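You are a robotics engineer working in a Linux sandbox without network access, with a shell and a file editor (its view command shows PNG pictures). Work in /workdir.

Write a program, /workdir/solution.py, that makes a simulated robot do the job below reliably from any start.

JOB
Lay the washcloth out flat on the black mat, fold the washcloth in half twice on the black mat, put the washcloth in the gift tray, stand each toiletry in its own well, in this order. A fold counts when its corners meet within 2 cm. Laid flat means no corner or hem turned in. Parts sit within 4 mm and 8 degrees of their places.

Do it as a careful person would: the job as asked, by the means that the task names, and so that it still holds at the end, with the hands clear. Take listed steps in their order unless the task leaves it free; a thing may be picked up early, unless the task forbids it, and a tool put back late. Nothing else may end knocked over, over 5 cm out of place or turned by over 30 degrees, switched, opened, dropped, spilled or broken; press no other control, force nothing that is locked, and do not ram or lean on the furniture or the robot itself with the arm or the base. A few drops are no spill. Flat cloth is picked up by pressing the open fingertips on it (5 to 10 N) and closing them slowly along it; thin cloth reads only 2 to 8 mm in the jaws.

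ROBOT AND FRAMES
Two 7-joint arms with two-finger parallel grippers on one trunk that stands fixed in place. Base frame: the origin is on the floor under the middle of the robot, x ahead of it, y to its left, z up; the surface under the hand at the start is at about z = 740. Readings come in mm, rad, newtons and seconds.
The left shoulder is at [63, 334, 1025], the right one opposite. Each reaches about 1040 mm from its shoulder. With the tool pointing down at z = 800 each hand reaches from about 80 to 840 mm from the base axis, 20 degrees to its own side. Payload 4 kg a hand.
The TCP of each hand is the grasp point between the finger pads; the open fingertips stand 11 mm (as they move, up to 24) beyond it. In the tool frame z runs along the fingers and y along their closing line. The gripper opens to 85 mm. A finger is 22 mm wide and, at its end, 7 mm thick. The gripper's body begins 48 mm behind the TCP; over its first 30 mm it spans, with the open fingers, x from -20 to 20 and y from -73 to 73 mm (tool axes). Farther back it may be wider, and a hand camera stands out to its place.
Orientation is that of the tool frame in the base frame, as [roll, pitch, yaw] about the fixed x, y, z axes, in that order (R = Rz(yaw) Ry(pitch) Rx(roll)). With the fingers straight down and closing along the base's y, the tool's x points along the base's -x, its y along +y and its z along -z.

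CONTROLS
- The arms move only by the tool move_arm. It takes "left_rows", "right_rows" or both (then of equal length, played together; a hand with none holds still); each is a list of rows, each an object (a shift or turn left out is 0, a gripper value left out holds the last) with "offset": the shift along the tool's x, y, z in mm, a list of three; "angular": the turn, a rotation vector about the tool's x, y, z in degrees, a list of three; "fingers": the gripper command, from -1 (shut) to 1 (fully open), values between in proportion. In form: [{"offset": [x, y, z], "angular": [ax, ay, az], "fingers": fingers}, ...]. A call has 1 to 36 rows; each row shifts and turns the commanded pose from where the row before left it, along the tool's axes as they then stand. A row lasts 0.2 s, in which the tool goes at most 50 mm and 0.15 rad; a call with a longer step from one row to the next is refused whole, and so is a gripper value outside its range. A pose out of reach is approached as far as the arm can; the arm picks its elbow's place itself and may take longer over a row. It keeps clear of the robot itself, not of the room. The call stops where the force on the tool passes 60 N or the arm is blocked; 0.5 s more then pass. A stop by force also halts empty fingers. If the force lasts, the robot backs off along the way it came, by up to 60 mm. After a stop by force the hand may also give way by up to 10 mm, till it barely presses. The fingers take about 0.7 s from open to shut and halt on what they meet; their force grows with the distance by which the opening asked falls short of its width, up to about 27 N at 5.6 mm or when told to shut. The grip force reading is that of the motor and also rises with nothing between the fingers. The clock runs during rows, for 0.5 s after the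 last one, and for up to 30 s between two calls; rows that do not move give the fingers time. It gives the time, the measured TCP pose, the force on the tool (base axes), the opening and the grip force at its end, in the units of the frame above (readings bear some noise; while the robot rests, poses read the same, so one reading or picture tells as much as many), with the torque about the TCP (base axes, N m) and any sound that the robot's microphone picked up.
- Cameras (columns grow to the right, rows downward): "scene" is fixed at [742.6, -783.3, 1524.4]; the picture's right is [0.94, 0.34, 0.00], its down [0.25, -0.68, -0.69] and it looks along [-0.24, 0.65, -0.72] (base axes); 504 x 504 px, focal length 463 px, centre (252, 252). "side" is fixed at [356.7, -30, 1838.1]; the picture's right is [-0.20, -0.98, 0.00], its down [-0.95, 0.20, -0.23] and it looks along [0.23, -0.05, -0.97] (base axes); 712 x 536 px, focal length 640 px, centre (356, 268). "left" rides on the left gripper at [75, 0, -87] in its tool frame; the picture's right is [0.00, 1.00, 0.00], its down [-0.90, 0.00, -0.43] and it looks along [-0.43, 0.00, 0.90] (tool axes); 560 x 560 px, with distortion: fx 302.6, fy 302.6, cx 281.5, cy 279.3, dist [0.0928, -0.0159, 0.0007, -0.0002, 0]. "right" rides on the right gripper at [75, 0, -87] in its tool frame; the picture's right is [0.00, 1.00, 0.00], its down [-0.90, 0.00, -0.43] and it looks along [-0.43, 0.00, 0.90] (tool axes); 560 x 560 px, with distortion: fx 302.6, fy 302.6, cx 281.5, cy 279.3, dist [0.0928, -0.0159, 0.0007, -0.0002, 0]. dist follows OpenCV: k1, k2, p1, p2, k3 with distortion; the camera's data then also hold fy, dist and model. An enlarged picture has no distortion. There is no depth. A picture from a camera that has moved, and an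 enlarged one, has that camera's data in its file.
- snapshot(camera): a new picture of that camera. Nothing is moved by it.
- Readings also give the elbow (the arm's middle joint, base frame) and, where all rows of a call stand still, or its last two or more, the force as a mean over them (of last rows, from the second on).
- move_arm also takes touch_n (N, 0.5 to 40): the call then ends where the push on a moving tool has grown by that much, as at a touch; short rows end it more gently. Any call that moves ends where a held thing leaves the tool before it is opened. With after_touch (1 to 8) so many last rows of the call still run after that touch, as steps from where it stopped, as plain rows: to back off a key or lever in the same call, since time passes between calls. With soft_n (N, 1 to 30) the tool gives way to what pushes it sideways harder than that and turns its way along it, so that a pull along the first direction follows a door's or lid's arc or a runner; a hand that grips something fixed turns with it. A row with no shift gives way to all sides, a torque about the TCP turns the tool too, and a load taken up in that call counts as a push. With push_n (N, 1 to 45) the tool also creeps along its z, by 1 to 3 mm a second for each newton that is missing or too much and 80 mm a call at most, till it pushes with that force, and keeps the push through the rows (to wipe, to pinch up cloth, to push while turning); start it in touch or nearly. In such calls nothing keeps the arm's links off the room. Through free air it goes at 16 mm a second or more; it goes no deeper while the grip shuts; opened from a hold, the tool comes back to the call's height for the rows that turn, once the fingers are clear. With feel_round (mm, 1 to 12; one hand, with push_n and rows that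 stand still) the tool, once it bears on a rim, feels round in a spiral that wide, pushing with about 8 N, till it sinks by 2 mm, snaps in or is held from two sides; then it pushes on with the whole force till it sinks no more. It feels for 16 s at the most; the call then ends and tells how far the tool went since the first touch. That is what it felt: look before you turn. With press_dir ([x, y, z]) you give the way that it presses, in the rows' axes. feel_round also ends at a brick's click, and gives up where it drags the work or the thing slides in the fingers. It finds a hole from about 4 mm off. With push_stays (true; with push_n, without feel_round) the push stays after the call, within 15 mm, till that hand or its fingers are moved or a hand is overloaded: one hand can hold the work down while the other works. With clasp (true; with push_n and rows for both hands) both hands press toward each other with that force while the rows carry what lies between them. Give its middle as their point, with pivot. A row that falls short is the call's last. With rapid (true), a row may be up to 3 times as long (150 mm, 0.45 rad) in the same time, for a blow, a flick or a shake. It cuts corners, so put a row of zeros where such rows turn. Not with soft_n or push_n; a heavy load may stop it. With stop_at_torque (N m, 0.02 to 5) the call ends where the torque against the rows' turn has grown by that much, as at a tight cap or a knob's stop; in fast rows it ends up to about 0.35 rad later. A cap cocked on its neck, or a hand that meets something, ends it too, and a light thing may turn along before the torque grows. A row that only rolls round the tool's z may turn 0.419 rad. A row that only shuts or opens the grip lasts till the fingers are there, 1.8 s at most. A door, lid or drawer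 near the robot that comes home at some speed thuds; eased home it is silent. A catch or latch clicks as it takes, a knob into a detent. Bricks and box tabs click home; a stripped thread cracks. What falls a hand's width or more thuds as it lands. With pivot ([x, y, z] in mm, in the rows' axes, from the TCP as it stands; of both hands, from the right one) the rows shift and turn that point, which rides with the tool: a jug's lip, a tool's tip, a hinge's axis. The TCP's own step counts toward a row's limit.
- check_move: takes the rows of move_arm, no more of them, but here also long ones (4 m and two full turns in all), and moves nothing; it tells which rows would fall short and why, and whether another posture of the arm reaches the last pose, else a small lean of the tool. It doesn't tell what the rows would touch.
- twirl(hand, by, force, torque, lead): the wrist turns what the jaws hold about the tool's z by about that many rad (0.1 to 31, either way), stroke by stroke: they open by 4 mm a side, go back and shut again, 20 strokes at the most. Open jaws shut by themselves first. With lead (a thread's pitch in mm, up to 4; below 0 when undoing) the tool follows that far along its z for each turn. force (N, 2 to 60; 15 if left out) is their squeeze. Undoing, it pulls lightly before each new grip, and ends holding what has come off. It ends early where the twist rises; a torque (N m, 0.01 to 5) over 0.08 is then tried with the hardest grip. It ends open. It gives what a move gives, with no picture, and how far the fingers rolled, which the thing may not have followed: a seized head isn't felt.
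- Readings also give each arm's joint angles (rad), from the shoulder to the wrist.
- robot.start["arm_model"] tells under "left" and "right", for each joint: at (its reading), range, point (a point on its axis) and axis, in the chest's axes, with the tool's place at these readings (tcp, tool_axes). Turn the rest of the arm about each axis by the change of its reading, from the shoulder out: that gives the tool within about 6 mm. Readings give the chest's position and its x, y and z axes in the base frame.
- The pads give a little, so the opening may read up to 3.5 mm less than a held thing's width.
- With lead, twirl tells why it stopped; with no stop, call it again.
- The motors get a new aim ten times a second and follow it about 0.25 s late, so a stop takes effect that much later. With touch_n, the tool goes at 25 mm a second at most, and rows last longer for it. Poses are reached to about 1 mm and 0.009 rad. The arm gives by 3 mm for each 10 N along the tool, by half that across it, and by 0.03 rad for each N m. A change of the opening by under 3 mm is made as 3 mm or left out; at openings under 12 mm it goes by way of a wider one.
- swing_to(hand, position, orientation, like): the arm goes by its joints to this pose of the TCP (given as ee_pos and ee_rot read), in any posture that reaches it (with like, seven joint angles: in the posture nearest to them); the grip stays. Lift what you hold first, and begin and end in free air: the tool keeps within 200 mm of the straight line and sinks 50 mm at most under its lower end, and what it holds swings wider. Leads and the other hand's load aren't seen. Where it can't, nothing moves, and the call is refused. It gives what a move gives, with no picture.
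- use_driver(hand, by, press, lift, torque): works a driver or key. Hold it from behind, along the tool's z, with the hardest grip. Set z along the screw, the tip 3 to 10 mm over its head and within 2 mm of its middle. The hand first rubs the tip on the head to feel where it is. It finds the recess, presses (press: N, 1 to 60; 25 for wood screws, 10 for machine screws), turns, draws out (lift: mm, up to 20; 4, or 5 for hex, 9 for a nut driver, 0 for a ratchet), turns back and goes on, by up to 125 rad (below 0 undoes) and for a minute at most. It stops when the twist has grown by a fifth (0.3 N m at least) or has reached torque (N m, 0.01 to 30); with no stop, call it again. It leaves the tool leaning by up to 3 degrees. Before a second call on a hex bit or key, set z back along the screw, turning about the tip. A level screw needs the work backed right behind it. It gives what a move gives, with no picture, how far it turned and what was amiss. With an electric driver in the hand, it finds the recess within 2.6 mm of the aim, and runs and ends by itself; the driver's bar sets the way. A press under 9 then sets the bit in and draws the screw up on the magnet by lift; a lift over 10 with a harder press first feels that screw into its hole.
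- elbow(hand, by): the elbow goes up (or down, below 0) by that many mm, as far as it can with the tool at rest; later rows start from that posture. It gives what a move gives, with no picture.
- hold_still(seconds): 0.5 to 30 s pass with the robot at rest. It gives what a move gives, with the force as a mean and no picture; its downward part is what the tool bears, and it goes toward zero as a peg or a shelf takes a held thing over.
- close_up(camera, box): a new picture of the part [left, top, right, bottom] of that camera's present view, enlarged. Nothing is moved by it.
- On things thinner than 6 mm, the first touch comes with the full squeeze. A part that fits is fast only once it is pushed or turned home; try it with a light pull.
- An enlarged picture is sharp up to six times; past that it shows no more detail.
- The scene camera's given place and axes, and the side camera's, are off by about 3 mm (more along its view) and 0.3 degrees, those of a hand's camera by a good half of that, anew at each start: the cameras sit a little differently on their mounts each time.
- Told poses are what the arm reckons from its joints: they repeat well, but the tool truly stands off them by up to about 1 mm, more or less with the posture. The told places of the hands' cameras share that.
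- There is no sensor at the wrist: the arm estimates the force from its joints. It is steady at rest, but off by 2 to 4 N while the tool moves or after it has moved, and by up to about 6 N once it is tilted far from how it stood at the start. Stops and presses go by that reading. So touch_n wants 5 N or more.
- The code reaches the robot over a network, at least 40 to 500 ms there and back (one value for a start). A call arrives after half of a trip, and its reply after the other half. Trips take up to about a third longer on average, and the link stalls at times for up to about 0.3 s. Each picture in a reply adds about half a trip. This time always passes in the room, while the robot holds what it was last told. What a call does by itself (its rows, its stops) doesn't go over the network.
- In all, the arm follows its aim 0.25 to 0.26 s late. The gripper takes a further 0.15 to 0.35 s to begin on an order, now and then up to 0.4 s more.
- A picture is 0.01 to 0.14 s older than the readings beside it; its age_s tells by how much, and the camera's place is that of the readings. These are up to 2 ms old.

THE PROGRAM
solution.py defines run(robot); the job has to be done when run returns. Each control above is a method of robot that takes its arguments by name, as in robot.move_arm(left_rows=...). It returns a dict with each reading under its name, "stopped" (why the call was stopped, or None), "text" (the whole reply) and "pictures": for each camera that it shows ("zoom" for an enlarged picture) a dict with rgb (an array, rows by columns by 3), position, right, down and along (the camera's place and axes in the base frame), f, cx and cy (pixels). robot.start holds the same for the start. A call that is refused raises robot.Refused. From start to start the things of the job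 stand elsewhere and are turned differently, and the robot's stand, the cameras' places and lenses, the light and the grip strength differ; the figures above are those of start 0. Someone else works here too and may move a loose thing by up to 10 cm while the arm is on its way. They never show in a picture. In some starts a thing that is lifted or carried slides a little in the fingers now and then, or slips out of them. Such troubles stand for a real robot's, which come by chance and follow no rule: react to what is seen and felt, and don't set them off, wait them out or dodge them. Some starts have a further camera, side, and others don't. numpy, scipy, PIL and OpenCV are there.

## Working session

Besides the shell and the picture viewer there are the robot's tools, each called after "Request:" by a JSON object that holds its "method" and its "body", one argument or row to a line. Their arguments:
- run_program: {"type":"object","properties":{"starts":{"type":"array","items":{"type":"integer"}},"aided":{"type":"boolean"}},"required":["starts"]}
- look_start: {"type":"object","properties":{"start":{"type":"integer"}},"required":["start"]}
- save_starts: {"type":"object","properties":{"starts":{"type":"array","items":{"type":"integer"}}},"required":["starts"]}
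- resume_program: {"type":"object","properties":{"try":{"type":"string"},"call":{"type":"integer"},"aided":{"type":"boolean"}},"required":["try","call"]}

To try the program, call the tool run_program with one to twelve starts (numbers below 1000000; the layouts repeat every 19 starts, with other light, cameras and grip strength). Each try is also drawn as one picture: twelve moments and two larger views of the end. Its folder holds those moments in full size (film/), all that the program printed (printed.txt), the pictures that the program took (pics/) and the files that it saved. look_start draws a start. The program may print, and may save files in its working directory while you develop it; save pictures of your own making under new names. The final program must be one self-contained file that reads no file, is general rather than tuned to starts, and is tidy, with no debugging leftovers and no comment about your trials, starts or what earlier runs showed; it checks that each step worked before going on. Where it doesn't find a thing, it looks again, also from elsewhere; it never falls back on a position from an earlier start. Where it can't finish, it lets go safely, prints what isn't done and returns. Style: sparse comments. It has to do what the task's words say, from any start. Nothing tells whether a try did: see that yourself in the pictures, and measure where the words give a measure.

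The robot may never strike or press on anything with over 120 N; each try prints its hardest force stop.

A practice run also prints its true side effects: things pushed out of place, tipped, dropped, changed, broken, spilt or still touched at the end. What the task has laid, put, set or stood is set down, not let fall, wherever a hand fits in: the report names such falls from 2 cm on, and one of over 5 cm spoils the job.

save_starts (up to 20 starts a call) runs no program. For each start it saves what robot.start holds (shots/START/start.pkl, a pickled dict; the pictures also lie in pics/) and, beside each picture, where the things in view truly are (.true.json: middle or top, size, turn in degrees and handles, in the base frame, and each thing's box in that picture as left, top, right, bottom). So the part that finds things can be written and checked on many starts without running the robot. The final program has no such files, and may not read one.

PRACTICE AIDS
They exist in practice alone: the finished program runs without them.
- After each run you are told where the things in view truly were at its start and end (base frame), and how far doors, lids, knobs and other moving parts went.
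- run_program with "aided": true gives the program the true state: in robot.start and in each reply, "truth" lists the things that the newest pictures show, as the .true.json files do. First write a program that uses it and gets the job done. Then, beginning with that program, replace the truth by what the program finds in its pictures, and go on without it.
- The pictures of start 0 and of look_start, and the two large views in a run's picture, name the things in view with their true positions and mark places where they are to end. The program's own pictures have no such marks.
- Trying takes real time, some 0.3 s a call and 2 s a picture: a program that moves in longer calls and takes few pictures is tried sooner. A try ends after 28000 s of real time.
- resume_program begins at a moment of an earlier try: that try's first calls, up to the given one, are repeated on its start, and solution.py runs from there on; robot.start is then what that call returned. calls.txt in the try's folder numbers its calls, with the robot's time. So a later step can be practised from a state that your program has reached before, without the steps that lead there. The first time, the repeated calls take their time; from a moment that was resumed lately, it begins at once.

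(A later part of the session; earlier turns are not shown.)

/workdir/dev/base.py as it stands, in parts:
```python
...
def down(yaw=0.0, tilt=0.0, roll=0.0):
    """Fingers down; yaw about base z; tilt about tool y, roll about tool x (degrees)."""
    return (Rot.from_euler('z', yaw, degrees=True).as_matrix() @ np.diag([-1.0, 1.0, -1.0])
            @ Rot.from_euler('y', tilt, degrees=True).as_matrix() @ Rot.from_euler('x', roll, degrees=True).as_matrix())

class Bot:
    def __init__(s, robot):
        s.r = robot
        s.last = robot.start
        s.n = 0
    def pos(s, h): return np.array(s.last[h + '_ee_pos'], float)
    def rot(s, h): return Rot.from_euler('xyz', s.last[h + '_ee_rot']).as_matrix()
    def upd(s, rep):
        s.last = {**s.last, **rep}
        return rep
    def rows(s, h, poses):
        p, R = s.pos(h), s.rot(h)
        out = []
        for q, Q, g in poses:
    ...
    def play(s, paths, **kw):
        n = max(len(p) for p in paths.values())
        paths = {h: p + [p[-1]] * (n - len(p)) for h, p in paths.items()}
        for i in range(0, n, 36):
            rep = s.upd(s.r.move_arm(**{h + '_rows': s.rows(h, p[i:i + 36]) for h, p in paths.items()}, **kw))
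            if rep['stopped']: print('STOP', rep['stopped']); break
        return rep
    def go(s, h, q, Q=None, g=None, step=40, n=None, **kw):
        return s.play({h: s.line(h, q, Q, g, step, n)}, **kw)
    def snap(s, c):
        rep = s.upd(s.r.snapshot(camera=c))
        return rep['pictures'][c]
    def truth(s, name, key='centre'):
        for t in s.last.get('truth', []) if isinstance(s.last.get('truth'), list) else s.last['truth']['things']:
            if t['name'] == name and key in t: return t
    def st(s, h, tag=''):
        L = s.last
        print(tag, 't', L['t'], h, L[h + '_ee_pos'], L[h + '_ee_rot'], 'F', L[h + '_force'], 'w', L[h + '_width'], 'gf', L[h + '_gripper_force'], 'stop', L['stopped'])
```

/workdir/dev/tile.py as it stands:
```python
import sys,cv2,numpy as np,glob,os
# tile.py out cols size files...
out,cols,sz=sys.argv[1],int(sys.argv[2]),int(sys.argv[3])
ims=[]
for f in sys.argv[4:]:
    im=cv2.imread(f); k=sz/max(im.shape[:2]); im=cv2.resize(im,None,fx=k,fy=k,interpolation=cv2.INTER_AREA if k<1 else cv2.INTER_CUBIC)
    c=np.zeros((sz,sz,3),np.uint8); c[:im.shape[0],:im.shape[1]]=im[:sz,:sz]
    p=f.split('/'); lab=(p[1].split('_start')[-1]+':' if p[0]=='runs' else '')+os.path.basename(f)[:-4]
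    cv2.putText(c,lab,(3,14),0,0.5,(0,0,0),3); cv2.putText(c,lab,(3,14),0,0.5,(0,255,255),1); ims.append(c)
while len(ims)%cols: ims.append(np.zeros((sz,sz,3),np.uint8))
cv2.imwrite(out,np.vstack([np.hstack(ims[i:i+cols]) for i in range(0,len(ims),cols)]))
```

View /workdir/dev/v.png

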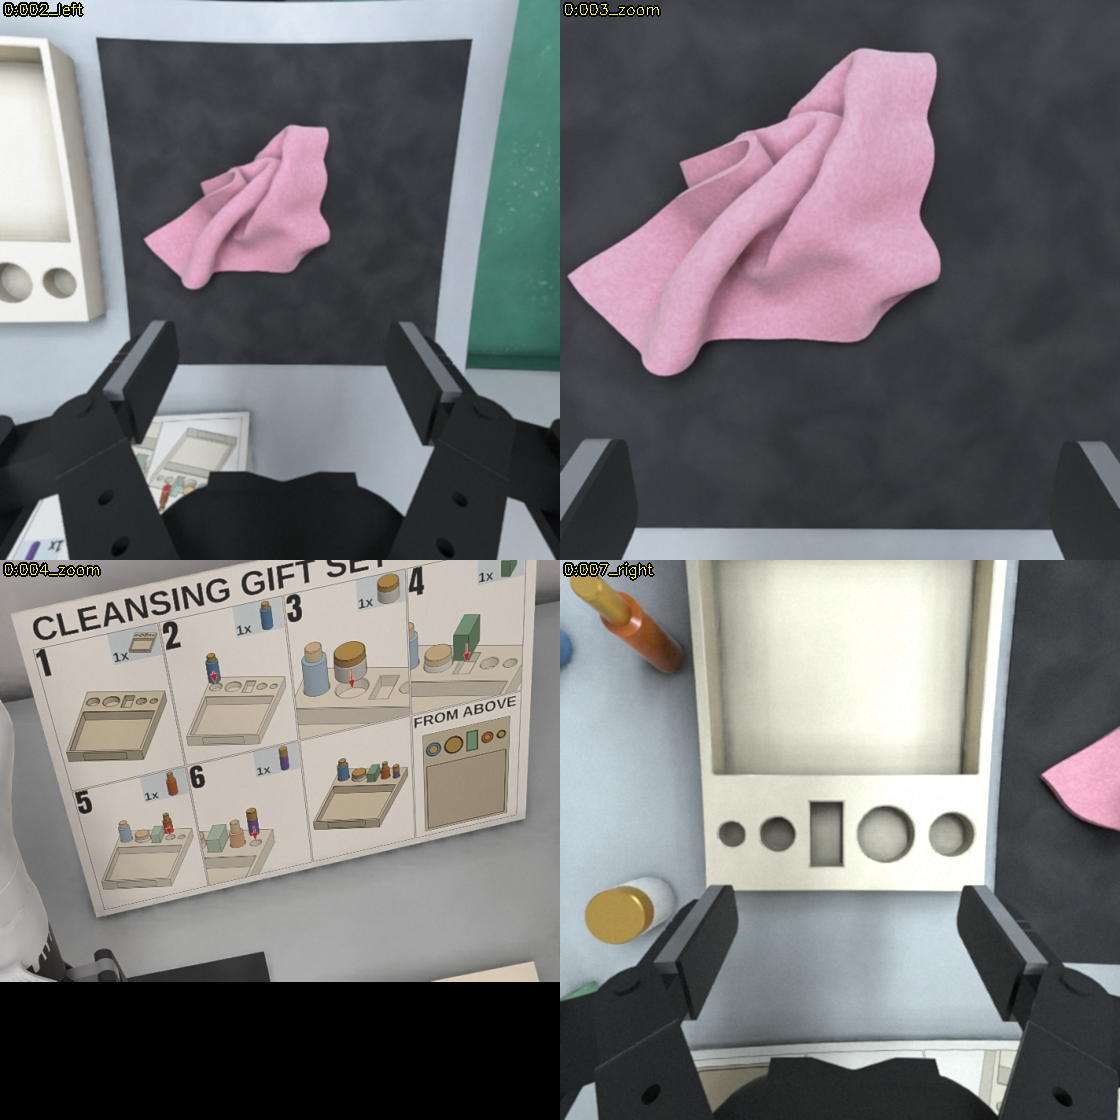

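```bash
cd /workdir; cat >> dev/base.py <<'E'
    def cl(s, tag=''):
        t = s.truth('washcloth')
        if t: print(tag, 't', s.last['t'], 'real', round(time.time() - T0), 'cloth', [[int(v) for v in c] for c in t['own_corners']], t['lies_open'], 'top', t['top_z'], 'mid', t['centre'])
        return np.array(t['own_corners']) if t else None
    def zoom(s, c, P, r):
        p = s.r.start['pictures'][c]
        d = np.array(P, float) - p['position']; z = d @ p['along']
        u, v, k = p['cx'] + p['f'] * (d @ p['right']) / z, p['cy'] + p['f'] * (d @ p['down']) / z, p['f'] * r / z
        H, W = p['rgb'].shape[:2]; k = min(k, H / 2); u = np.clip(u, k, W - k); v = np.clip(v, k, H - k)
        return s.upd(s.r.close_up(camera=c, box=[int(u - k), int(v - k), int(u + k), int(v + k)]))['pictures']['zoom']
T0 = time.time()
V = lambda *a: np.array(a, float)
E
cat > dev/e2.py <<'E'
def run(robot):
    b = Bot(robot)
    C = b.cl('start')
    c = C[2]; m = np.array(b.truth('washcloth')['centre'])
    d = m - c; d[2] = 0; d /= np.linalg.norm(d)
    yaw = np.degrees(np.arctan2(d[1], d[0])) - 90
    print(d, yaw)
    p = c + d * 22
    h='right'
    b.go('left', [400, 300, 1000], down(0, 0))
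    b.go(h, [p[0], p[1], 900], down(yaw), 40); b.st(h)
    b.go(h, [p[0], p[1], 780], down(yaw), 40); b.st(h)
    b.snap(h)
    b.go(h, [p[0], p[1], 750], down(yaw), 40, step=2, touch_n=6); b.st(h, 'touch'); b.cl()
    q = b.pos(h)
    b.play({h: [(q, down(yaw), g) for g in list(np.linspace(40, 0, 11)) + [0, 0]]}, push_n=7); b.st(h, 'closed'); b.cl()
    b.snap(h); b.zoom('side', c, 100)
    b.go(h, [p[0], p[1], 820], down(yaw), step=10); b.st(h); b.cl()
    b.snap(h); b.zoom('side', c+V(0,0,40), 100)
    b.go(h, [m[0], m[1]-40, 1000], down(yaw), step=20); b.st(h); b.cl()
    b.go(h, [m[0], m[1]-40, 1200], down(yaw, 45), step=20); b.st(h); b.cl()
    b.snap('side'); b.snap('scene'); b.cl()
    b.upd(robot.hold_still(seconds=2)); b.cl()
    b.upd(robot.hold_still(seconds=5)); b.cl(); b.st(h)
    b.snap('side'); b.cl()
E
cat dev/base.py dev/e2.py > solution.py
```

```text
(no output)
```

Request:
{"method": "run_program", "body": {
  "starts": [4,10],
  "aided": true
}}

```text
start 4: the program ran to its end; ended at 32 s after 18 calls; force stops 0; side effects: face cloth is still touched; picture: runs/003_start4/film.png
truly, at the start (base frame, mm): washcloth middle [543.0, 120.0, 767.0], its own corners [[548.0, 188.0, 748.0], [500.0, 108.0, 745.0], [576.0, -11.0, 745.0], [590.0, 196.0, 746.0]], 29% lying open; black mat top [601.0, 130.0, 742.0], turned -90.0 degrees; gift tray top [536.0, -190.0, 746.0], turned -90.0 degrees; toner bottle middle [692.0, -367.0, 785.0], turned 46.0 degrees; cream jar middle [582.0, -338.0, 760.0], turned 86.0 degrees; soap carton middle [812.0, -321.0, 765.0], turned 13.0 degrees; serum bottle middle [587.0, -419.0, 778.0], turned 28.0 degrees; balm stick middle [502.0, -416.0, 771.0], turned 26.0 degrees; purple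 colour pan middle [546.0, -520.0, 744.0], turned -103.0 degrees; pink colour pan middle [466.0, -520.0, 744.0], turned -96.0 degrees; gift tray middle [576.0, -190.0, 758.0], turned -90.0 degrees; blue colour pan middle [526.0, -585.0, 744.0], turned -103.0 degrees; gold grid middle [696.0, -505.0, 744.0], turned -87.0 degrees; brown colour pan middle [466.0, -585.0, 744.0], turned -93.0 degrees; cream colour pan middle [586.0, -585.0, 744.0], turned -81.0 degrees; palette lid middle [731.0, -720.0, 839.0], turned to 112.0 degrees (shut 0.0, open 112.0)
truly, at the end (base frame, mm): washcloth middle [539.0, 120.0, 800.0], its own corners [[548.0, 187.0, 748.0], [500.0, 108.0, 745.0], [545.0, 63.0, 940.0], [608.0, 177.0, 747.0]], 21% lying open; black mat top [601.0, 130.0, 742.0], turned -90.0 degrees; gift tray top [536.0, -190.0, 746.0], turned -90.0 degrees; toner bottle middle [692.0, -367.0, 785.0], turned 46.0 degrees; cream jar middle [582.0, -338.0, 760.0], turned 86.0 degrees; soap carton middle [812.0, -321.0, 765.0], turned 13.0 degrees; serum bottle middle [587.0, -419.0, 778.0], turned 28.0 degrees; balm stick middle [502.0, -416.0, 771.0], turned 26.0 degrees; gift tray middle [576.0, -190.0, 758.0], turned -90.0 degrees; leaflet middle [918.0, -20.0, 873.0], turned -92.0 degrees
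truly, parts that move: palette lid turns from 0 (shut) to 112 (open) degrees: 112 at the start, 112 to 112 on the way, 112 at the end
 0 cloth [[548, 188, 748], [500, 108, 745], [576, -11, 745], [590, 196, 746]] 0.29 top 805.0 mid [543.0, 120.0, 767.0]
[-0.24427696  0.96970551  0.        ] 14.139108311650517
 t 5.0 right [569.5, 11.2, 899.7] [-3.138, 0.002, -2.894] F [0.6, 1.1, -2.2] w 39.6 gf 0.1 stop None
 t 6.5 right [570.3, 9.8, 780.3] [3.135, -0.002, -2.893] F [-0.9, 0.1, 0.2] w 39.6 gf 0.1 stop None
STOP stopped in row 11 (right hand): the force on the tool changed by as much as was asked; the commanded pose now lies on the row's line, as far along as the tool got
touch t 9.7 right [570.9, 9.8, 768.1] [-3.141, 0.002, -2.893] F [-1.1, -1.4, 1.6] w 39.6 gf 0.1 stop stopped in row 11 (right hand): the force on the tool changed by as much as was asked; the commanded pose now lies on the row's line, as far along as the tool got
 t 9.7 real 12 cloth [[548, 188, 748], [500, 108, 745], [576, -11, 744], [590, 196, 746]] 0.29 top 805.0 mid [543.0, 120.0, 767.0]
closed t 15.2 right [572.5, 10.1, 769.5] [3.14, 0.003, -2.898] F [1.5, 0.4, 5.6] w 3.6 gf 23.7 stop None
 t 15.2 real 27 cloth [[548, 188, 748], [500, 108, 745], [571, 8, 743], [590, 196, 746]] 0.28 top 804.0 mid [544.0, 118.0, 766.0]
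 t 17.9 right [569.6, 10.1, 815.5] [-3.141, -0.004, -2.897] F [0.5, -0.1, -1.2] w 3.6 gf 23.8 stop None
 t 17.9 real 38 cloth [[548, 188, 748], [500, 108, 745], [567, 8, 789], [590, 196, 746]] 0.29 top 807.0 mid [545.0, 118.0, 770.0]
 t 21.4 right [547.3, 65.8, 965.6] [-3.138, 0.0, -2.889] F [0.1, 0.2, 0.0] w 3.6 gf 24.0 stop None
 t 21.4 real 50 cloth [[548, 187, 748], [500, 108, 745], [545, 64, 939], [606, 179, 747]] 0.21 top 949.0 mid [539.0, 120.0, 800.0]
 t 22.4 right [546.7, 64.7, 967.3] [3.138, -0.007, -2.891] F [-0.7, -0.1, -0.8] w 3.6 gf 23.9 stop None
 t 22.4 real 53 cloth [[548, 187, 748], [500, 108, 745], [545, 63, 940], [608, 177, 747]] 0.21 top 951.0 mid [539.0, 120.0, 801.0]
 t 22.4 real 56 cloth [[548, 187, 748], [500, 108, 745], [545, 63, 940], [608, 177, 747]] 0.21 top 951.0 mid [538.0, 120.0, 800.0]
 t 25.8 real 63 cloth [[548, 187, 748], [500, 108, 745], [545, 63, 940], [608, 177, 747]] 0.21 top 951.0 mid [539.0, 120.0, 800.0]
 t 31.6 real 76 cloth [[548, 187, 748], [500, 108, 745], [545, 63, 940], [608, 177, 747]] 0.21 top 951.0 mid [539.0, 120.0, 800.0]
 t 31.6 right [546.7, 64.9, 967.0] [3.14, -0.005, -2.888] F [-0.3, 0.7, -0.5] w 3.6 gf 24.0 stop None
 t 31.6 real 78 cloth [[548, 187, 748], [500, 108, 745], [545, 63, 940], [608, 177, 747]] 0.21 top 951.0 mid [539.0, 120.0, 800.0]

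start 10: the program crashed; ended at 11 s after 6 calls; force stops 0; side effects: none; picture: runs/003_start10/film.png
truly, at the start (base frame, mm): washcloth middle [477.0, 183.0, 764.0], its own corners [[496.0, 253.0, 747.0], [422.0, 189.0, 745.0], [458.0, 44.0, 745.0], [544.0, 243.0, 745.0]], 32% lying open; black mat top [451.0, 180.0, 742.0], turned -90.0 degrees; gift tray top [386.0, -140.0, 746.0], turned -90.0 degrees; toner bottle middle [619.0, -208.0, 785.0], turned -123.0 degrees; cream jar middle [518.0, -318.0, 760.0], turned -49.0 degrees; soap carton middle [367.0, -320.0, 765.0], turned -112.0 degrees; serum bottle middle [439.0, -338.0, 778.0], turned 18.0 degrees; balm stick middle [410.0, -405.0, 771.0], turned 147.0 degrees; leaflet middle [769.0, 58.0, 873.0], turned -102.0 degrees; gold grid middle [546.0, -455.0, 744.0], turned -87.0 degrees; purple colour pan middle [396.0, -470.0, 744.0], turned -103.0 degrees; gift tray middle [426.0, -140.0, 758.0], turned -90.0 degrees; cream colour pan middle [436.0, -535.0, 744.0], turned -81.0 degrees; pink colour pan middle [316.0, -470.0, 744.0], turned -96.0 degrees; blue colour pan middle [376.0, -535.0, 744.0], turned -103.0 degrees; palette lid middle [581.0, -670.0, 839.0], turned to 112.0 degrees (shut 0.0, open 112.0)
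truly, at the end (base frame, mm): washcloth middle [477.0, 183.0, 764.0], its own corners [[496.0, 253.0, 747.0], [422.0, 189.0, 745.0], [458.0, 44.0, 745.0], [544.0, 243.0, 745.0]], 32% lying open; black mat top [451.0, 180.0, 742.0], turned -90.0 degrees; gift tray top [386.0, -140.0, 746.0], turned -90.0 degrees; toner bottle middle [619.0, -208.0, 785.0], turned -123.0 degrees; cream jar middle [518.0, -318.0, 760.0], turned -49.0 degrees; soap carton middle [367.0, -320.0, 765.0], turned -112.0 degrees; serum bottle middle [439.0, -338.0, 778.0], turned 18.0 degrees; balm stick middle [410.0, -405.0, 771.0], turned 147.0 degrees; gift tray middle [426.0, -140.0, 758.0], turned -90.0 degrees; leaflet middle [769.0, 58.0, 873.0], turned -102.0 degrees
truly, parts that move: palette lid turns from 0 (shut) to 112 (open) degrees: 112 at the start, 112 to 112 on the way, 112 at the end
start t 0.0 real 0 cloth [[496, 253, 747], [422, 189, 745], [458, 44, 745], [544, 243, 745]] 0.32 top 801.0 mid [477.0, 183.0, 764.0]
[0.13543128 0.99078674 0.        ] -7.783559526465396
 t 5.6 right [463.9, 11.9, 918.1] [-3.142, 0.003, 3.025] F [-0.5, -0.5, -0.7] w 40.1 gf 0.1 stop None
 t 6.6 right [463.6, 15.5, 906.8] [-3.142, 0.003, 3.025] F [-0.4, -0.7, 0.4] w 40.1 gf 0.1 stop None
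Traceback (most recent call last):
  File "solution.py", line 77, in run
    b.go(h, [p[0], p[1], 750], down(yaw), 40, step=2, touch_n=6); b.st(h, 'touch'); b.cl()
    ~~~~^^^^^^^^^^^^^^^^^^^^^^^^^^^^^^^^^^^^^^^^^^^^^^^^^^^^^^^^
  File "solution.py", line 42, in go
    return s.play({h: s.line(h, q, Q, g, step, n)}, **kw)
           ~~~~~~^^^^^^^^^^^^^^^^^^^^^^^^^^^^^^^^^^^^^^^^
  File "solution.py", line 38, in play
    rep = s.upd(s.r.move_arm(**{h + '_rows': s.rows(h, p[i:i + 36]) for h, p in paths.items()}, **kw))
                ~~~~~~~~~~~~^^^^^^^^^^^^^^^^^^^^^^^^^^^^^^^^^^^^^^^^^^^^^^^^^^^^^^^^^^^^^^^^^^^^^^^^^
Refused: row 1 steps farther than a row can; nothing moved
```

```bash
cd /workdir; ls runs; cat runs/*start4/printed.txt runs/*start10/printed.txt
```

```text
002_start0
003_start10
003_start4
start t 0.0 real 0 cloth [[548, 188, 748], [500, 108, 745], [576, -11, 745], [590, 196, 746]] 0.29 top 805.0 mid [543.0, 120.0, 767.0]
[-0.24427696  0.96970551  0.        ] 14.139108311650517
 t 5.0 right [569.5, 11.2, 899.7] [-3.138, 0.002, -2.894] F [0.6, 1.1, -2.2] w 39.6 gf 0.1 stop None
 t 6.5 right [570.3, 9.8, 780.3] [3.135, -0.002, -2.893] F [-0.9, 0.1, 0.2] w 39.6 gf 0.1 stop None
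STOP stopped in row 11 (right hand): the force on the tool changed by as much as was asked; the commanded pose now lies on the row's line, as far along as the tool got
touch t 9.7 right [570.9, 9.8, 768.1] [-3.141, 0.002, -2.893] F [-1.1, -1.4, 1.6] w 39.6 gf 0.1 stop stopped in row 11 (right hand): the force on the tool changed by as much as was asked; the commanded pose now lies on the row's line, as far along as the tool got
 t 9.7 real 12 cloth [[548, 188, 748], [500, 108, 745], [576, -11, 744], [590, 196, 746]] 0.29 top 805.0 mid [543.0, 120.0, 767.0]
closed t 15.2 right [572.5, 10.1, 769.5] [3.14, 0.003, -2.898] F [1.5, 0.4, 5.6] w 3.6 gf 23.7 stop None
 t 15.2 real 27 cloth [[548, 188, 748], [500, 108, 745], [571, 8, 743], [590, 196, 746]] 0.28 top 804.0 mid [544.0, 118.0, 766.0]
 t 17.9 right [569.6, 10.1, 815.5] [-3.141, -0.004, -2.897] F [0.5, -0.1, -1.2] w 3.6 gf 23.8 stop None
 t 17.9 real 38 cloth [[548, 188, 748], [500, 108, 745], [567, 8, 789], [590, 196, 746]] 0.29 top 807.0 mid [545.0, 118.0, 770.0]
 t 21.4 right [547.3, 65.8, 965.6] [-3.138, 0.0, -2.889] F [0.1, 0.2, 0.0] w 3.6 gf 24.0 stop None
 t 21.4 real 50 cloth [[548, 187, 748], [500, 108, 745], [545, 64, 939], [606, 179, 747]] 0.21 top 949.0 mid [539.0, 120.0, 800.0]
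 t 22.4 right [546.7, 64.7, 967.3] [3.138, -0.007, -2.891] F [-0.7, -0.1, -0.8] w 3.6 gf 23.9 stop None
 t 22.4 real 53 cloth [[548, 187, 748], [500, 108, 745], [545, 63, 940], [608, 177, 747]] 0.21 top 951.0 mid [539.0, 120.0, 801.0]
 t 22.4 real 56 cloth [[548, 187, 748], [500, 108, 745], [545, 63, 940], [608, 177, 747]] 0.21 top 951.0 mid [538.0, 120.0, 800.0]
 t 25.8 real 63 cloth [[548, 187, 748], [500, 108, 745], [545, 63, 940], [608, 177, 747]] 0.21 top 951.0 mid [539.0, 120.0, 800.0]
 t 31.6 real 76 cloth [[548, 187, 748], [500, 108, 745], [545, 63, 940], [608, 177, 747]] 0.21 top 951.0 mid [539.0, 120.0, 800.0]
 t 31.6 right [546.7, 64.9, 967.0] [3.14, -0.005, -2.888] F [-0.3, 0.7, -0.5] w 3.6 gf 24.0 stop None
 t 31.6 real 78 cloth [[548, 187, 748], [500, 108, 745], [545, 63, 940], [608, 177, 747]] 0.21 top 951.0 mid [539.0, 120.0, 800.0]
start t 0.0 real 0 cloth [[496, 253, 747], [422, 189, 745], [458, 44, 745], [544, 243, 745]] 0.32 top 801.0 mid [477.0, 183.0, 764.0]
[0.13543128 0.99078674 0.        ] -7.783559526465396
 t 5.6 right [463.9, 11.9, 918.1] [-3.142, 0.003, 3.025] F [-0.5, -0.5, -0.7] w 40.1 gf 0.1 stop None
 t 6.6 right [463.6, 15.5, 906.8] [-3.142, 0.003, 3.025] F [-0.4, -0.7, 0.4] w 40.1 gf 0.1 stop None
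Traceback (most recent call last):
  File "solution.py", line 77, in run
    b.go(h, [p[0], p[1], 750], down(yaw), 40, step=2, touch_n=6); b.st(h, 'touch'); b.cl()
    ~~~~^^^^^^^^^^^^^^^^^^^^^^^^^^^^^^^^^^^^^^^^^^^^^^^^^^^^^^^^
  File "solution.py", line 42, in go
    return s.play({h: s.line(h, q, Q, g, step, n)}, **kw)
           ~~~~~~^^^^^^^^^^^^^^^^^^^^^^^^^^^^^^^^^^^^^^^^
  File "solution.py", line 38, in play
    rep = s.upd(s.r.move_arm(**{h + '_rows': s.rows(h, p[i:i + 36]) for h, p in paths.items()}, **kw))
                ~~~~~~~~~~~~^^^^^^^^^^^^^^^^^^^^^^^^^^^^^^^^^^^^^^^^^^^^^^^^^^^^^^^^^^^^^^^^^^^^^^^^^
Refused: row 1 steps farther than a row can; nothing moved
```

```bash
cd /workdir; ls runs/003_start4/pics | grep png | tr '\n' ' '; python3 dev/tile.py dev/v.png 4 450 $(ls runs/003_start4/pics/*.png | grep -v 000_ | head -7) runs/003_start10/film/11*
```

```text
000_left.png 000_right.png 000_scene.png 000_side.png 005_right.png 009_right.png 010_zoom.png 012_right.png 013_zoom.png 017_side.png 018_scene.png 022_side.png 
```

View /workdir/dev/v.png

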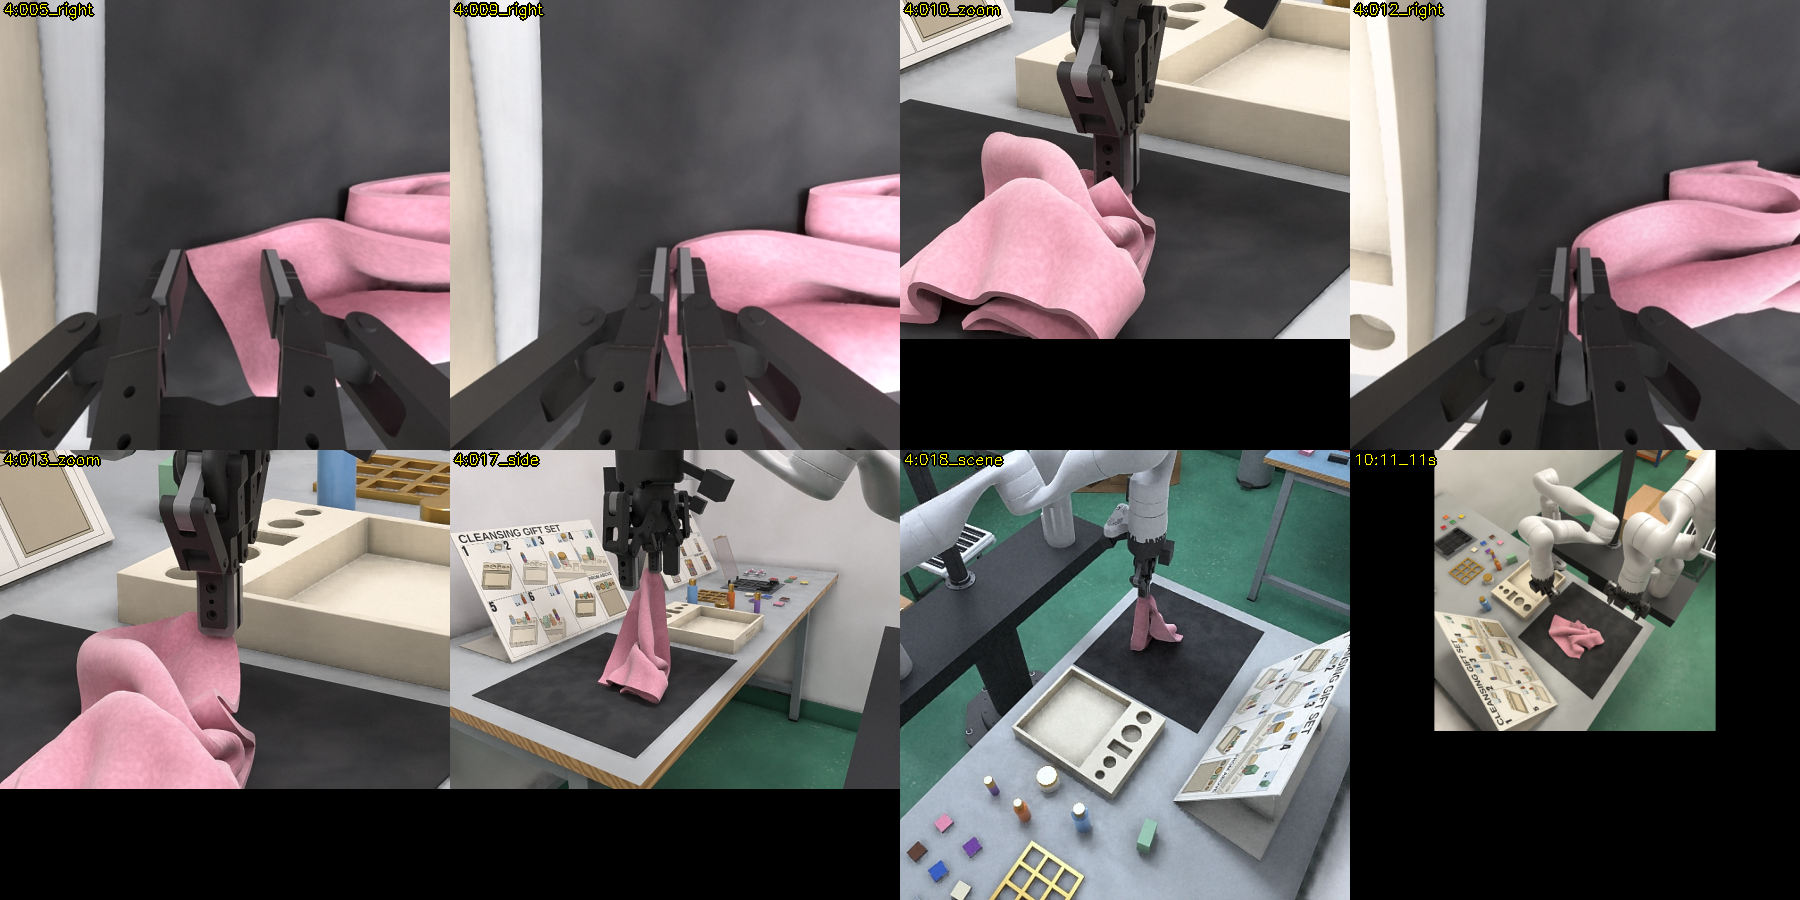

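```bash
cd /workdir; python3 - <<'E'
s=open('dev/base.py').read()
s=s.replace("class Bot:","LOG = open('log.txt', 'w')\ndef print(*a):\n    LOG.write(' '.join(str(x) for x in a) + '\\n'); LOG.flush()\n\nclass Bot:")
s=s.replace("""        s.last = {**s.last, **rep}
""","""        s.last = {**s.last, **rep}
        for l in rep['text'].split('\\n'):
            if not l.startswith(('t:', 'left_', 'right_', 'chest', 'taken')) and 'joints allow' not in l and 'of its own' not in l: print('   >>', l)
""")
s=s.replace("if rep['stopped']: print('STOP', rep['stopped']); break","if rep['stopped']: break")
s=s.replace("'gf', L[h + '_gripper_force'], 'stop', L['stopped'])","'gf', L[h + '_gripper_force'], 'q', np.round(L[h + '_joint angles'], 2).tolist(), 'el', L[h + '_elbow'])")
open('dev/base.py','w').write(s)
E
cat > dev/e2.py <<'E'
def run(robot):
    b = Bot(robot)
    C = b.cl('start')
    c = C[2]; m = np.array(b.truth('washcloth')['centre'])
    d = m - c; d[2] = 0; d /= np.linalg.norm(d)
    yaw = np.degrees(np.arctan2(d[1], d[0])) - 90
    p = c + d * 22
    h='right'
    b.go('left', [400, 520, 1000], down(60, 0)); b.st('left')
    b.go(h, [p[0], p[1], 900], down(yaw), 40); b.st(h)
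    b.go(h, [p[0], p[1], 780], down(yaw), 40); b.st(h)
    b.go(h, [p[0], p[1], 750], down(yaw), 40, step=2, touch_n=6); b.st(h, 'touch'); b.cl()
    q = b.pos(h)
    b.play({h: [(q, down(yaw), g) for g in list(np.linspace(40, 0, 11)) + [0, 0]]}, push_n=7); b.st(h, 'closed'); b.cl()
    b.go(h, [p[0], p[1], 820], down(yaw), step=20); b.st(h); b.cl()
    b.go(h, [m[0], m[1]-40, 1000], down(yaw), step=30); b.st(h); b.cl()
    b.go(h, [m[0], m[1]-40, 1100], down(yaw), step=30); b.st(h); b.cl()
    b.snap('side'); b.snap('scene'); b.cl()
    b.go(h, [m[0], m[1]-40, 1200], down(yaw, 0, -45), step=20); b.st(h); b.cl()
    b.snap('side'); b.snap('scene'); b.cl()
    b.upd(robot.hold_still(seconds=1)); b.cl()
    b.go(h, [m[0], m[1]+60, 1200], down(yaw, 0, -45), step=20); b.st(h); b.cl()
    b.go(h, [m[0], m[1]-240, 900], down(yaw, 0, -45), step=20); b.st(h); b.cl()
    b.snap('side'); b.snap('scene'); b.cl()
E
cat dev/base.py dev/e2.py > solution.py
```

```text
(no output)
```

Request:
{"method": "run_program", "body": {
  "starts": [4,10],
  "aided": true
}}

```text
start 4: the program ran to its end; ended at 35 s after 18 calls; force stops 0; side effects: face cloth is still touched; picture: runs/004_start4/film.png
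truly, at the start (base frame, mm): washcloth middle [543.0, 120.0, 767.0], its own corners [[548.0, 188.0, 748.0], [500.0, 108.0, 745.0], [576.0, -11.0, 745.0], [590.0, 196.0, 746.0]], 29% lying open; black mat top [601.0, 130.0, 742.0], turned -90.0 degrees; gift tray top [536.0, -190.0, 746.0], turned -90.0 degrees; toner bottle middle [692.0, -367.0, 785.0], turned 46.0 degrees; cream jar middle [582.0, -338.0, 760.0], turned 86.0 degrees; soap carton middle [812.0, -321.0, 765.0], turned 13.0 degrees; serum bottle middle [587.0, -419.0, 778.0], turned 28.0 degrees; balm stick middle [502.0, -416.0, 771.0], turned 26.0 degrees; purple colour pan middle [546.0, -520.0, 744.0], turned -103.0 degrees; pink colour pan middle [466.0, -520.0, 744.0], turned -96.0 degrees; gift tray middle [576.0, -190.0, 758.0], turned -90.0 degrees; blue colour pan middle [526.0, -585.0, 744.0], turned -103.0 degrees; gold grid middle [696.0, -505.0, 744.0], turned -87.0 degrees; brown colour pan middle [466.0, -585.0, 744.0], turned -93.0 degrees; cream colour pan middle [586.0, -585.0, 744.0], turned -81.0 degrees; palette lid middle [731.0, -720.0, 839.0], turned to 112.0 degrees (shut 0.0, open 112.0)
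truly, at the end (base frame, mm): washcloth middle [559.0, 33.0, 778.0], its own corners [[552.0, 169.0, 745.0], [576.0, -33.0, 745.0], [538.0, -104.0, 879.0], [579.0, 6.0, 745.0]], 29% lying open; black mat top [601.0, 130.0, 742.0], turned -90.0 degrees; gift tray top [536.0, -190.0, 746.0], turned -90.0 degrees; toner bottle middle [692.0, -367.0, 785.0], turned 46.0 degrees; cream jar middle [582.0, -338.0, 760.0], turned 86.0 degrees; soap carton middle [812.0, -321.0, 765.0], turned 13.0 degrees; serum bottle middle [587.0, -419.0, 778.0], turned 28.0 degrees; balm stick middle [502.0, -416.0, 771.0], turned 26.0 degrees; gift tray middle [576.0, -190.0, 758.0], turned -90.0 degrees; leaflet middle [918.0, -20.0, 873.0], turned -92.0 degrees; purple colour pan middle [546.0, -520.0, 744.0], turned -103.0 degrees; pink colour pan middle [466.0, -520.0, 744.0], turned -96.0 degrees; gold grid middle [696.0, -505.0, 744.0], turned -87.0 degrees
truly, parts that move: palette lid turns from 0 (shut) to 112 (open) degrees: 112 at the start, 112 to 112 on the way, 112 at the end

start 10: the program crashed; ended at 11 s after 5 calls; force stops 0; side effects: none; picture: runs/004_start10/film.png
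truly, at the start (base frame, mm): washcloth middle [477.0, 183.0, 764.0], its own corners [[496.0, 253.0, 747.0], [422.0, 189.0, 745.0], [458.0, 44.0, 745.0], [544.0, 243.0, 745.0]], 32% lying open; black mat top [451.0, 180.0, 742.0], turned -90.0 degrees; gift tray top [386.0, -140.0, 746.0], turned -90.0 degrees; toner bottle middle [619.0, -208.0, 785.0], turned -123.0 degrees; cream jar middle [518.0, -318.0, 760.0], turned -49.0 degrees; soap carton middle [367.0, -320.0, 765.0], turned -112.0 degrees; serum bottle middle [439.0, -338.0, 778.0], turned 18.0 degrees; balm stick middle [410.0, -405.0, 771.0], turned 147.0 degrees; leaflet middle [769.0, 58.0, 873.0], turned -102.0 degrees; gold grid middle [546.0, -455.0, 744.0], turned -87.0 degrees; purple colour pan middle [396.0, -470.0, 744.0], turned -103.0 degrees; gift tray middle [426.0, -140.0, 758.0], turned -90.0 degrees; cream colour pan middle [436.0, -535.0, 744.0], turned -81.0 degrees; pink colour pan middle [316.0, -470.0, 744.0], turned -96.0 degrees; blue colour pan middle [376.0, -535.0, 744.0], turned -103.0 degrees; palette lid middle [581.0, -670.0, 839.0], turned to 112.0 degrees (shut 0.0, open 112.0)
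truly, at the end (base frame, mm): washcloth middle [477.0, 183.0, 764.0], its own corners [[496.0, 253.0, 747.0], [422.0, 189.0, 745.0], [458.0, 44.0, 745.0], [544.0, 243.0, 745.0]], 32% lying open; black mat top [451.0, 180.0, 742.0], turned -90.0 degrees; gift tray top [386.0, -140.0, 746.0], turned -90.0 degrees; toner bottle middle [619.0, -208.0, 785.0], turned -123.0 degrees; cream jar middle [518.0, -318.0, 760.0], turned -49.0 degrees; soap carton middle [367.0, -320.0, 765.0], turned -112.0 degrees; serum bottle middle [439.0, -338.0, 778.0], turned 18.0 degrees; balm stick middle [410.0, -405.0, 771.0], turned 147.0 degrees; gift tray middle [426.0, -140.0, 758.0], turned -90.0 degrees; leaflet middle [769.0, 58.0, 873.0], turned -102.0 degrees
truly, parts that move: palette lid turns from 0 (shut) to 112 (open) degrees: 112 at the start, 112 to 112 on the way, 112 at the end
Traceback (most recent call last):
  File "solution.py", line 81, in run
    b.go(h, [p[0], p[1], 750], down(yaw), 40, step=2, touch_n=6); b.st(h, 'touch'); b.cl()
    ~~~~^^^^^^^^^^^^^^^^^^^^^^^^^^^^^^^^^^^^^^^^^^^^^^^^^^^^^^^^
  File "solution.py", line 48, in go
    return s.play({h: s.line(h, q, Q, g, step, n)}, **kw)
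           ~~~~~~^^^^^^^^^^^^^^^^^^^^^^^^^^^^^^^^^^^^^^^^
  File "solution.py", line 44, in play
    rep = s.upd(s.r.move_arm(**{h + '_rows': s.rows(h, p[i:i + 36]) for h, p in paths.items()}, **kw))
                ~~~~~~~~~~~~^^^^^^^^^^^^^^^^^^^^^^^^^^^^^^^^^^^^^^^^^^^^^^^^^^^^^^^^^^^^^^^^^^^^^^^^^
Refused: row 1 steps farther than a row can; nothing moved
```

```bash
cd /workdir; ls runs runs/004_start4; cat runs/004*/log.txt;  python3 dev/tile.py dev/v.png 6 330 $(ls runs/004_*/pics/*.png | grep -v 000_ )
```

```text
runs:
002_start0
003_start10
003_start4
004_start10
004_start4

runs/004_start4:
calls.txt
film
film.png
log.txt
pics
printed.txt
solution.py
start t 0.0 real 0 cloth [[496, 253, 747], [422, 189, 745], [458, 44, 745], [544, 243, 745]] 0.32 top 801.0 mid [477.0, 183.0, 764.0]
 t 3.1 left [399.8, 520.6, 1000.6] [3.14, -0.001, -2.093] F [0.2, -2.7, 0.0] w 85.3 gf 0.2 q [-0.66, 0.25, -0.18, 1.73, 0.05, 1.17, 2.56] el [138.1, 398.1, 1432.9]
   >> right hand out of reach, approached as far as the arm can: row 11 (row 11: joint 6, 7 at its end (1 is at the shoulder); short by 20.0 mm and 0.0 rad)
 t 6.6 right [464.4, 12.3, 917.9] [3.138, 0.004, 3.023] F [-0.5, -0.4, -0.7] w 40.1 gf 0.1 q [1.3, 1.41, 2.04, 1.43, -1.46, 2.05, -3.06] el [186.9, 67.0, 1087.9]
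   >> right hand out of reach, approached as far as the arm can: row 1 (row 1: joint 6, 7 at its end (1 is at the shoulder); short by 25.0 mm and 0.0 rad)
 t 7.5 right [463.8, 14.5, 906.4] [3.138, 0.004, 3.023] F [0.5, -1.3, 1.7] w 40.1 gf 0.0 q [1.3, 1.44, 2.04, 1.44, -1.49, 2.05, -3.06] el [186.2, 67.8, 1075.9]
   >> right hand out of reach, approached as far as the arm can: row 13 (row 13: joint 6, 7 at its end (1 is at the shoulder); short by 3.0 mm and 0.017 rad)
start t 0.0 real 0 cloth [[548, 188, 748], [500, 108, 745], [576, -11, 745], [590, 196, 746]] 0.29 top 805.0 mid [543.0, 120.0, 767.0]
 t 3.9 left [400.8, 518.9, 1000.4] [-3.14, 0.002, -2.093] F [-2.3, 1.2, -0.8] w 85.2 gf 0.0 q [-0.66, 0.25, -0.2, 1.73, 0.05, 1.17, 2.55] el [137.0, 398.1, 1433.0]
 t 6.6 right [569.9, 10.6, 899.6] [-3.136, -0.005, -2.895] F [-0.6, -1.9, -0.9] w 39.6 gf 0.1 q [1.01, 1.02, 1.1, 1.06, -0.86, 1.49, -3.01] el [261.0, -27.8, 1239.1]
 t 7.9 right [571.2, 11.6, 780.2] [3.136, 0.002, -2.895] F [1.3, -1.2, 0.1] w 39.6 gf 0.0 q [1.01, 1.16, 1.02, 1.19, -0.97, 1.27, -2.93] el [272.1, -5.1, 1187.0]
   >> stopped in row 10 (right hand): the force on the tool changed by as much as was asked; the commanded pose now lies on the row's line, as far along as the tool got
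touch t 10.7 right [570.9, 10.3, 768.0] [3.136, 0.003, -2.895] F [-1.0, -0.5, 0.6] w 39.6 gf 0.1 q [1.01, 1.18, 1.01, 1.2, -0.98, 1.25, -2.92] el [274.0, -3.0, 1182.0]
 t 10.7 real 10 cloth [[548, 188, 748], [500, 108, 745], [576, -11, 743], [590, 196, 746]] 0.29 top 805.0 mid [543.0, 120.0, 767.0]
closed t 19.5 right [571.1, 12.2, 769.6] [3.137, 0.002, -2.89] F [-0.1, 1.6, 6.8] w 6.8 gf 7.3 q [1.01, 1.18, 1.01, 1.19, -0.97, 1.25, -2.92] el [274.0, -4.0, 1182.2]
 t 19.5 real 33 cloth [[548, 187, 748], [500, 108, 745], [570, 7, 743], [590, 196, 746]] 0.28 top 805.0 mid [544.0, 118.0, 766.0]
 t 20.8 right [569.8, 8.7, 814.7] [-3.136, -0.002, -2.901] F [-0.2, 0.6, -0.6] w 5.2 gf 3.6 q [1.02, 1.11, 1.04, 1.17, -0.92, 1.32, -2.96] el [268.0, -12.1, 1206.0]
 t 20.8 real 37 cloth [[548, 187, 748], [500, 108, 745], [569, 6, 787], [590, 196, 746]] 0.29 top 806.0 mid [545.0, 118.0, 770.0]
   >> right hand out of reach, approached as far as the arm can: row 6 (row 6: joint 6, 7 at its end (1 is at the shoulder); short by 10.0 mm and 0.0 rad)
 t 23.4 right [547.3, 66.4, 964.5] [-3.136, 0.002, -2.892] F [-0.1, -0.8, -1.1] w 5.2 gf 3.8 q [1.07, 1.27, 1.92, 0.85, -1.56, 2.02, -3.06] el [265.1, 17.9, 1141.9]
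 t 23.4 real 44 cloth [[549, 187, 748], [500, 108, 745], [547, 63, 937], [602, 184, 746]] 0.22 top 948.0 mid [539.0, 121.0, 798.0]
   >> right hand out of reach, approached as far as the arm can: row 1 (row 1: joint 6, 7 at its end (1 is at the shoulder); short by 23.0 mm and 0.0 rad)
 t 24.3 right [546.8, 67.1, 968.9] [-3.138, 0.001, -2.883] F [1.0, -0.1, -2.3] w 5.2 gf 3.1 q [1.07, 1.26, 1.92, 0.84, -1.56, 2.02, -3.06] el [264.9, 17.1, 1146.1]
 t 24.3 real 46 cloth [[549, 187, 748], [500, 108, 745], [546, 64, 941], [605, 181, 747]] 0.21 top 952.0 mid [539.0, 121.0, 801.0]
 t 24.3 real 49 cloth [[549, 187, 748], [500, 108, 745], [546, 64, 941], [605, 181, 747]] 0.21 top 952.0 mid [539.0, 121.0, 800.0]
   >> right hand out of reach, approached as far as the arm can: row 6 (row 6: joint 6, 7 at its end (1 is at the shoulder); short by 20.0 mm and 0.07 rad)
 t 26.9 right [543.3, 70.7, 1064.6] [2.817, 0.011, -2.882] F [-0.9, 0.8, -1.2] w 5.2 gf 3.8 q [0.97, 1.05, 1.72, 0.83, -1.62, 2.06, -3.06] el [278.9, -34.1, 1227.9]
 t 26.9 real 53 cloth [[551, 170, 745], [501, 18, 806], [541, 76, 1037], [593, 26, 796]] 0.15 top 1048.0 mid [545.0, 100.0, 860.0]
 t 26.9 real 56 cloth [[551, 170, 745], [482, 41, 804], [540, 77, 1037], [565, 15, 797]] 0.15 top 1048.0 mid [542.0, 100.0, 860.0]
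 t 29.5 real 60 cloth [[551, 170, 745], [492, 28, 804], [540, 77, 1037], [577, 17, 797]] 0.15 top 1048.0 mid [544.0, 99.0, 860.0]
   >> right hand out of reach, approached as far as the arm can: row 1 (row 1: joint 6, 7 at its end (1 is at the shoulder); short by 17.0 mm and 0.052 rad)
 t 30.4 right [542.3, 73.0, 1065.9] [2.805, 0.016, -2.88] F [-0.4, -0.7, -1.2] w 5.2 gf 3.9 q [0.98, 1.03, 1.67, 0.85, -1.57, 2.03, -3.06] el [274.0, -36.1, 1236.1]
 t 30.4 real 62 cloth [[551, 170, 745], [484, 56, 803], [539, 79, 1039], [578, 19, 799]] 0.15 top 1050.0 mid [543.0, 102.0, 861.0]
 t 33.8 right [543.4, -121.0, 900.7] [2.358, 0.0, -2.896] F [1.0, -0.1, -1.8] w 5.2 gf 2.9 q [0.5, 0.96, 0.96, 1.52, -1.32, 1.76, -2.19] el [369.0, -169.1, 1260.9]
 t 33.8 real 71 cloth [[552, 169, 745], [576, -33, 745], [538, -104, 879], [579, 6, 745]] 0.29 top 888.0 mid [559.0, 33.0, 779.0]
 t 33.8 real 75 cloth [[552, 169, 745], [576, -33, 745], [538, -104, 879], [579, 6, 745]] 0.29 top 888.0 mid [559.0, 33.0, 778.0]
```

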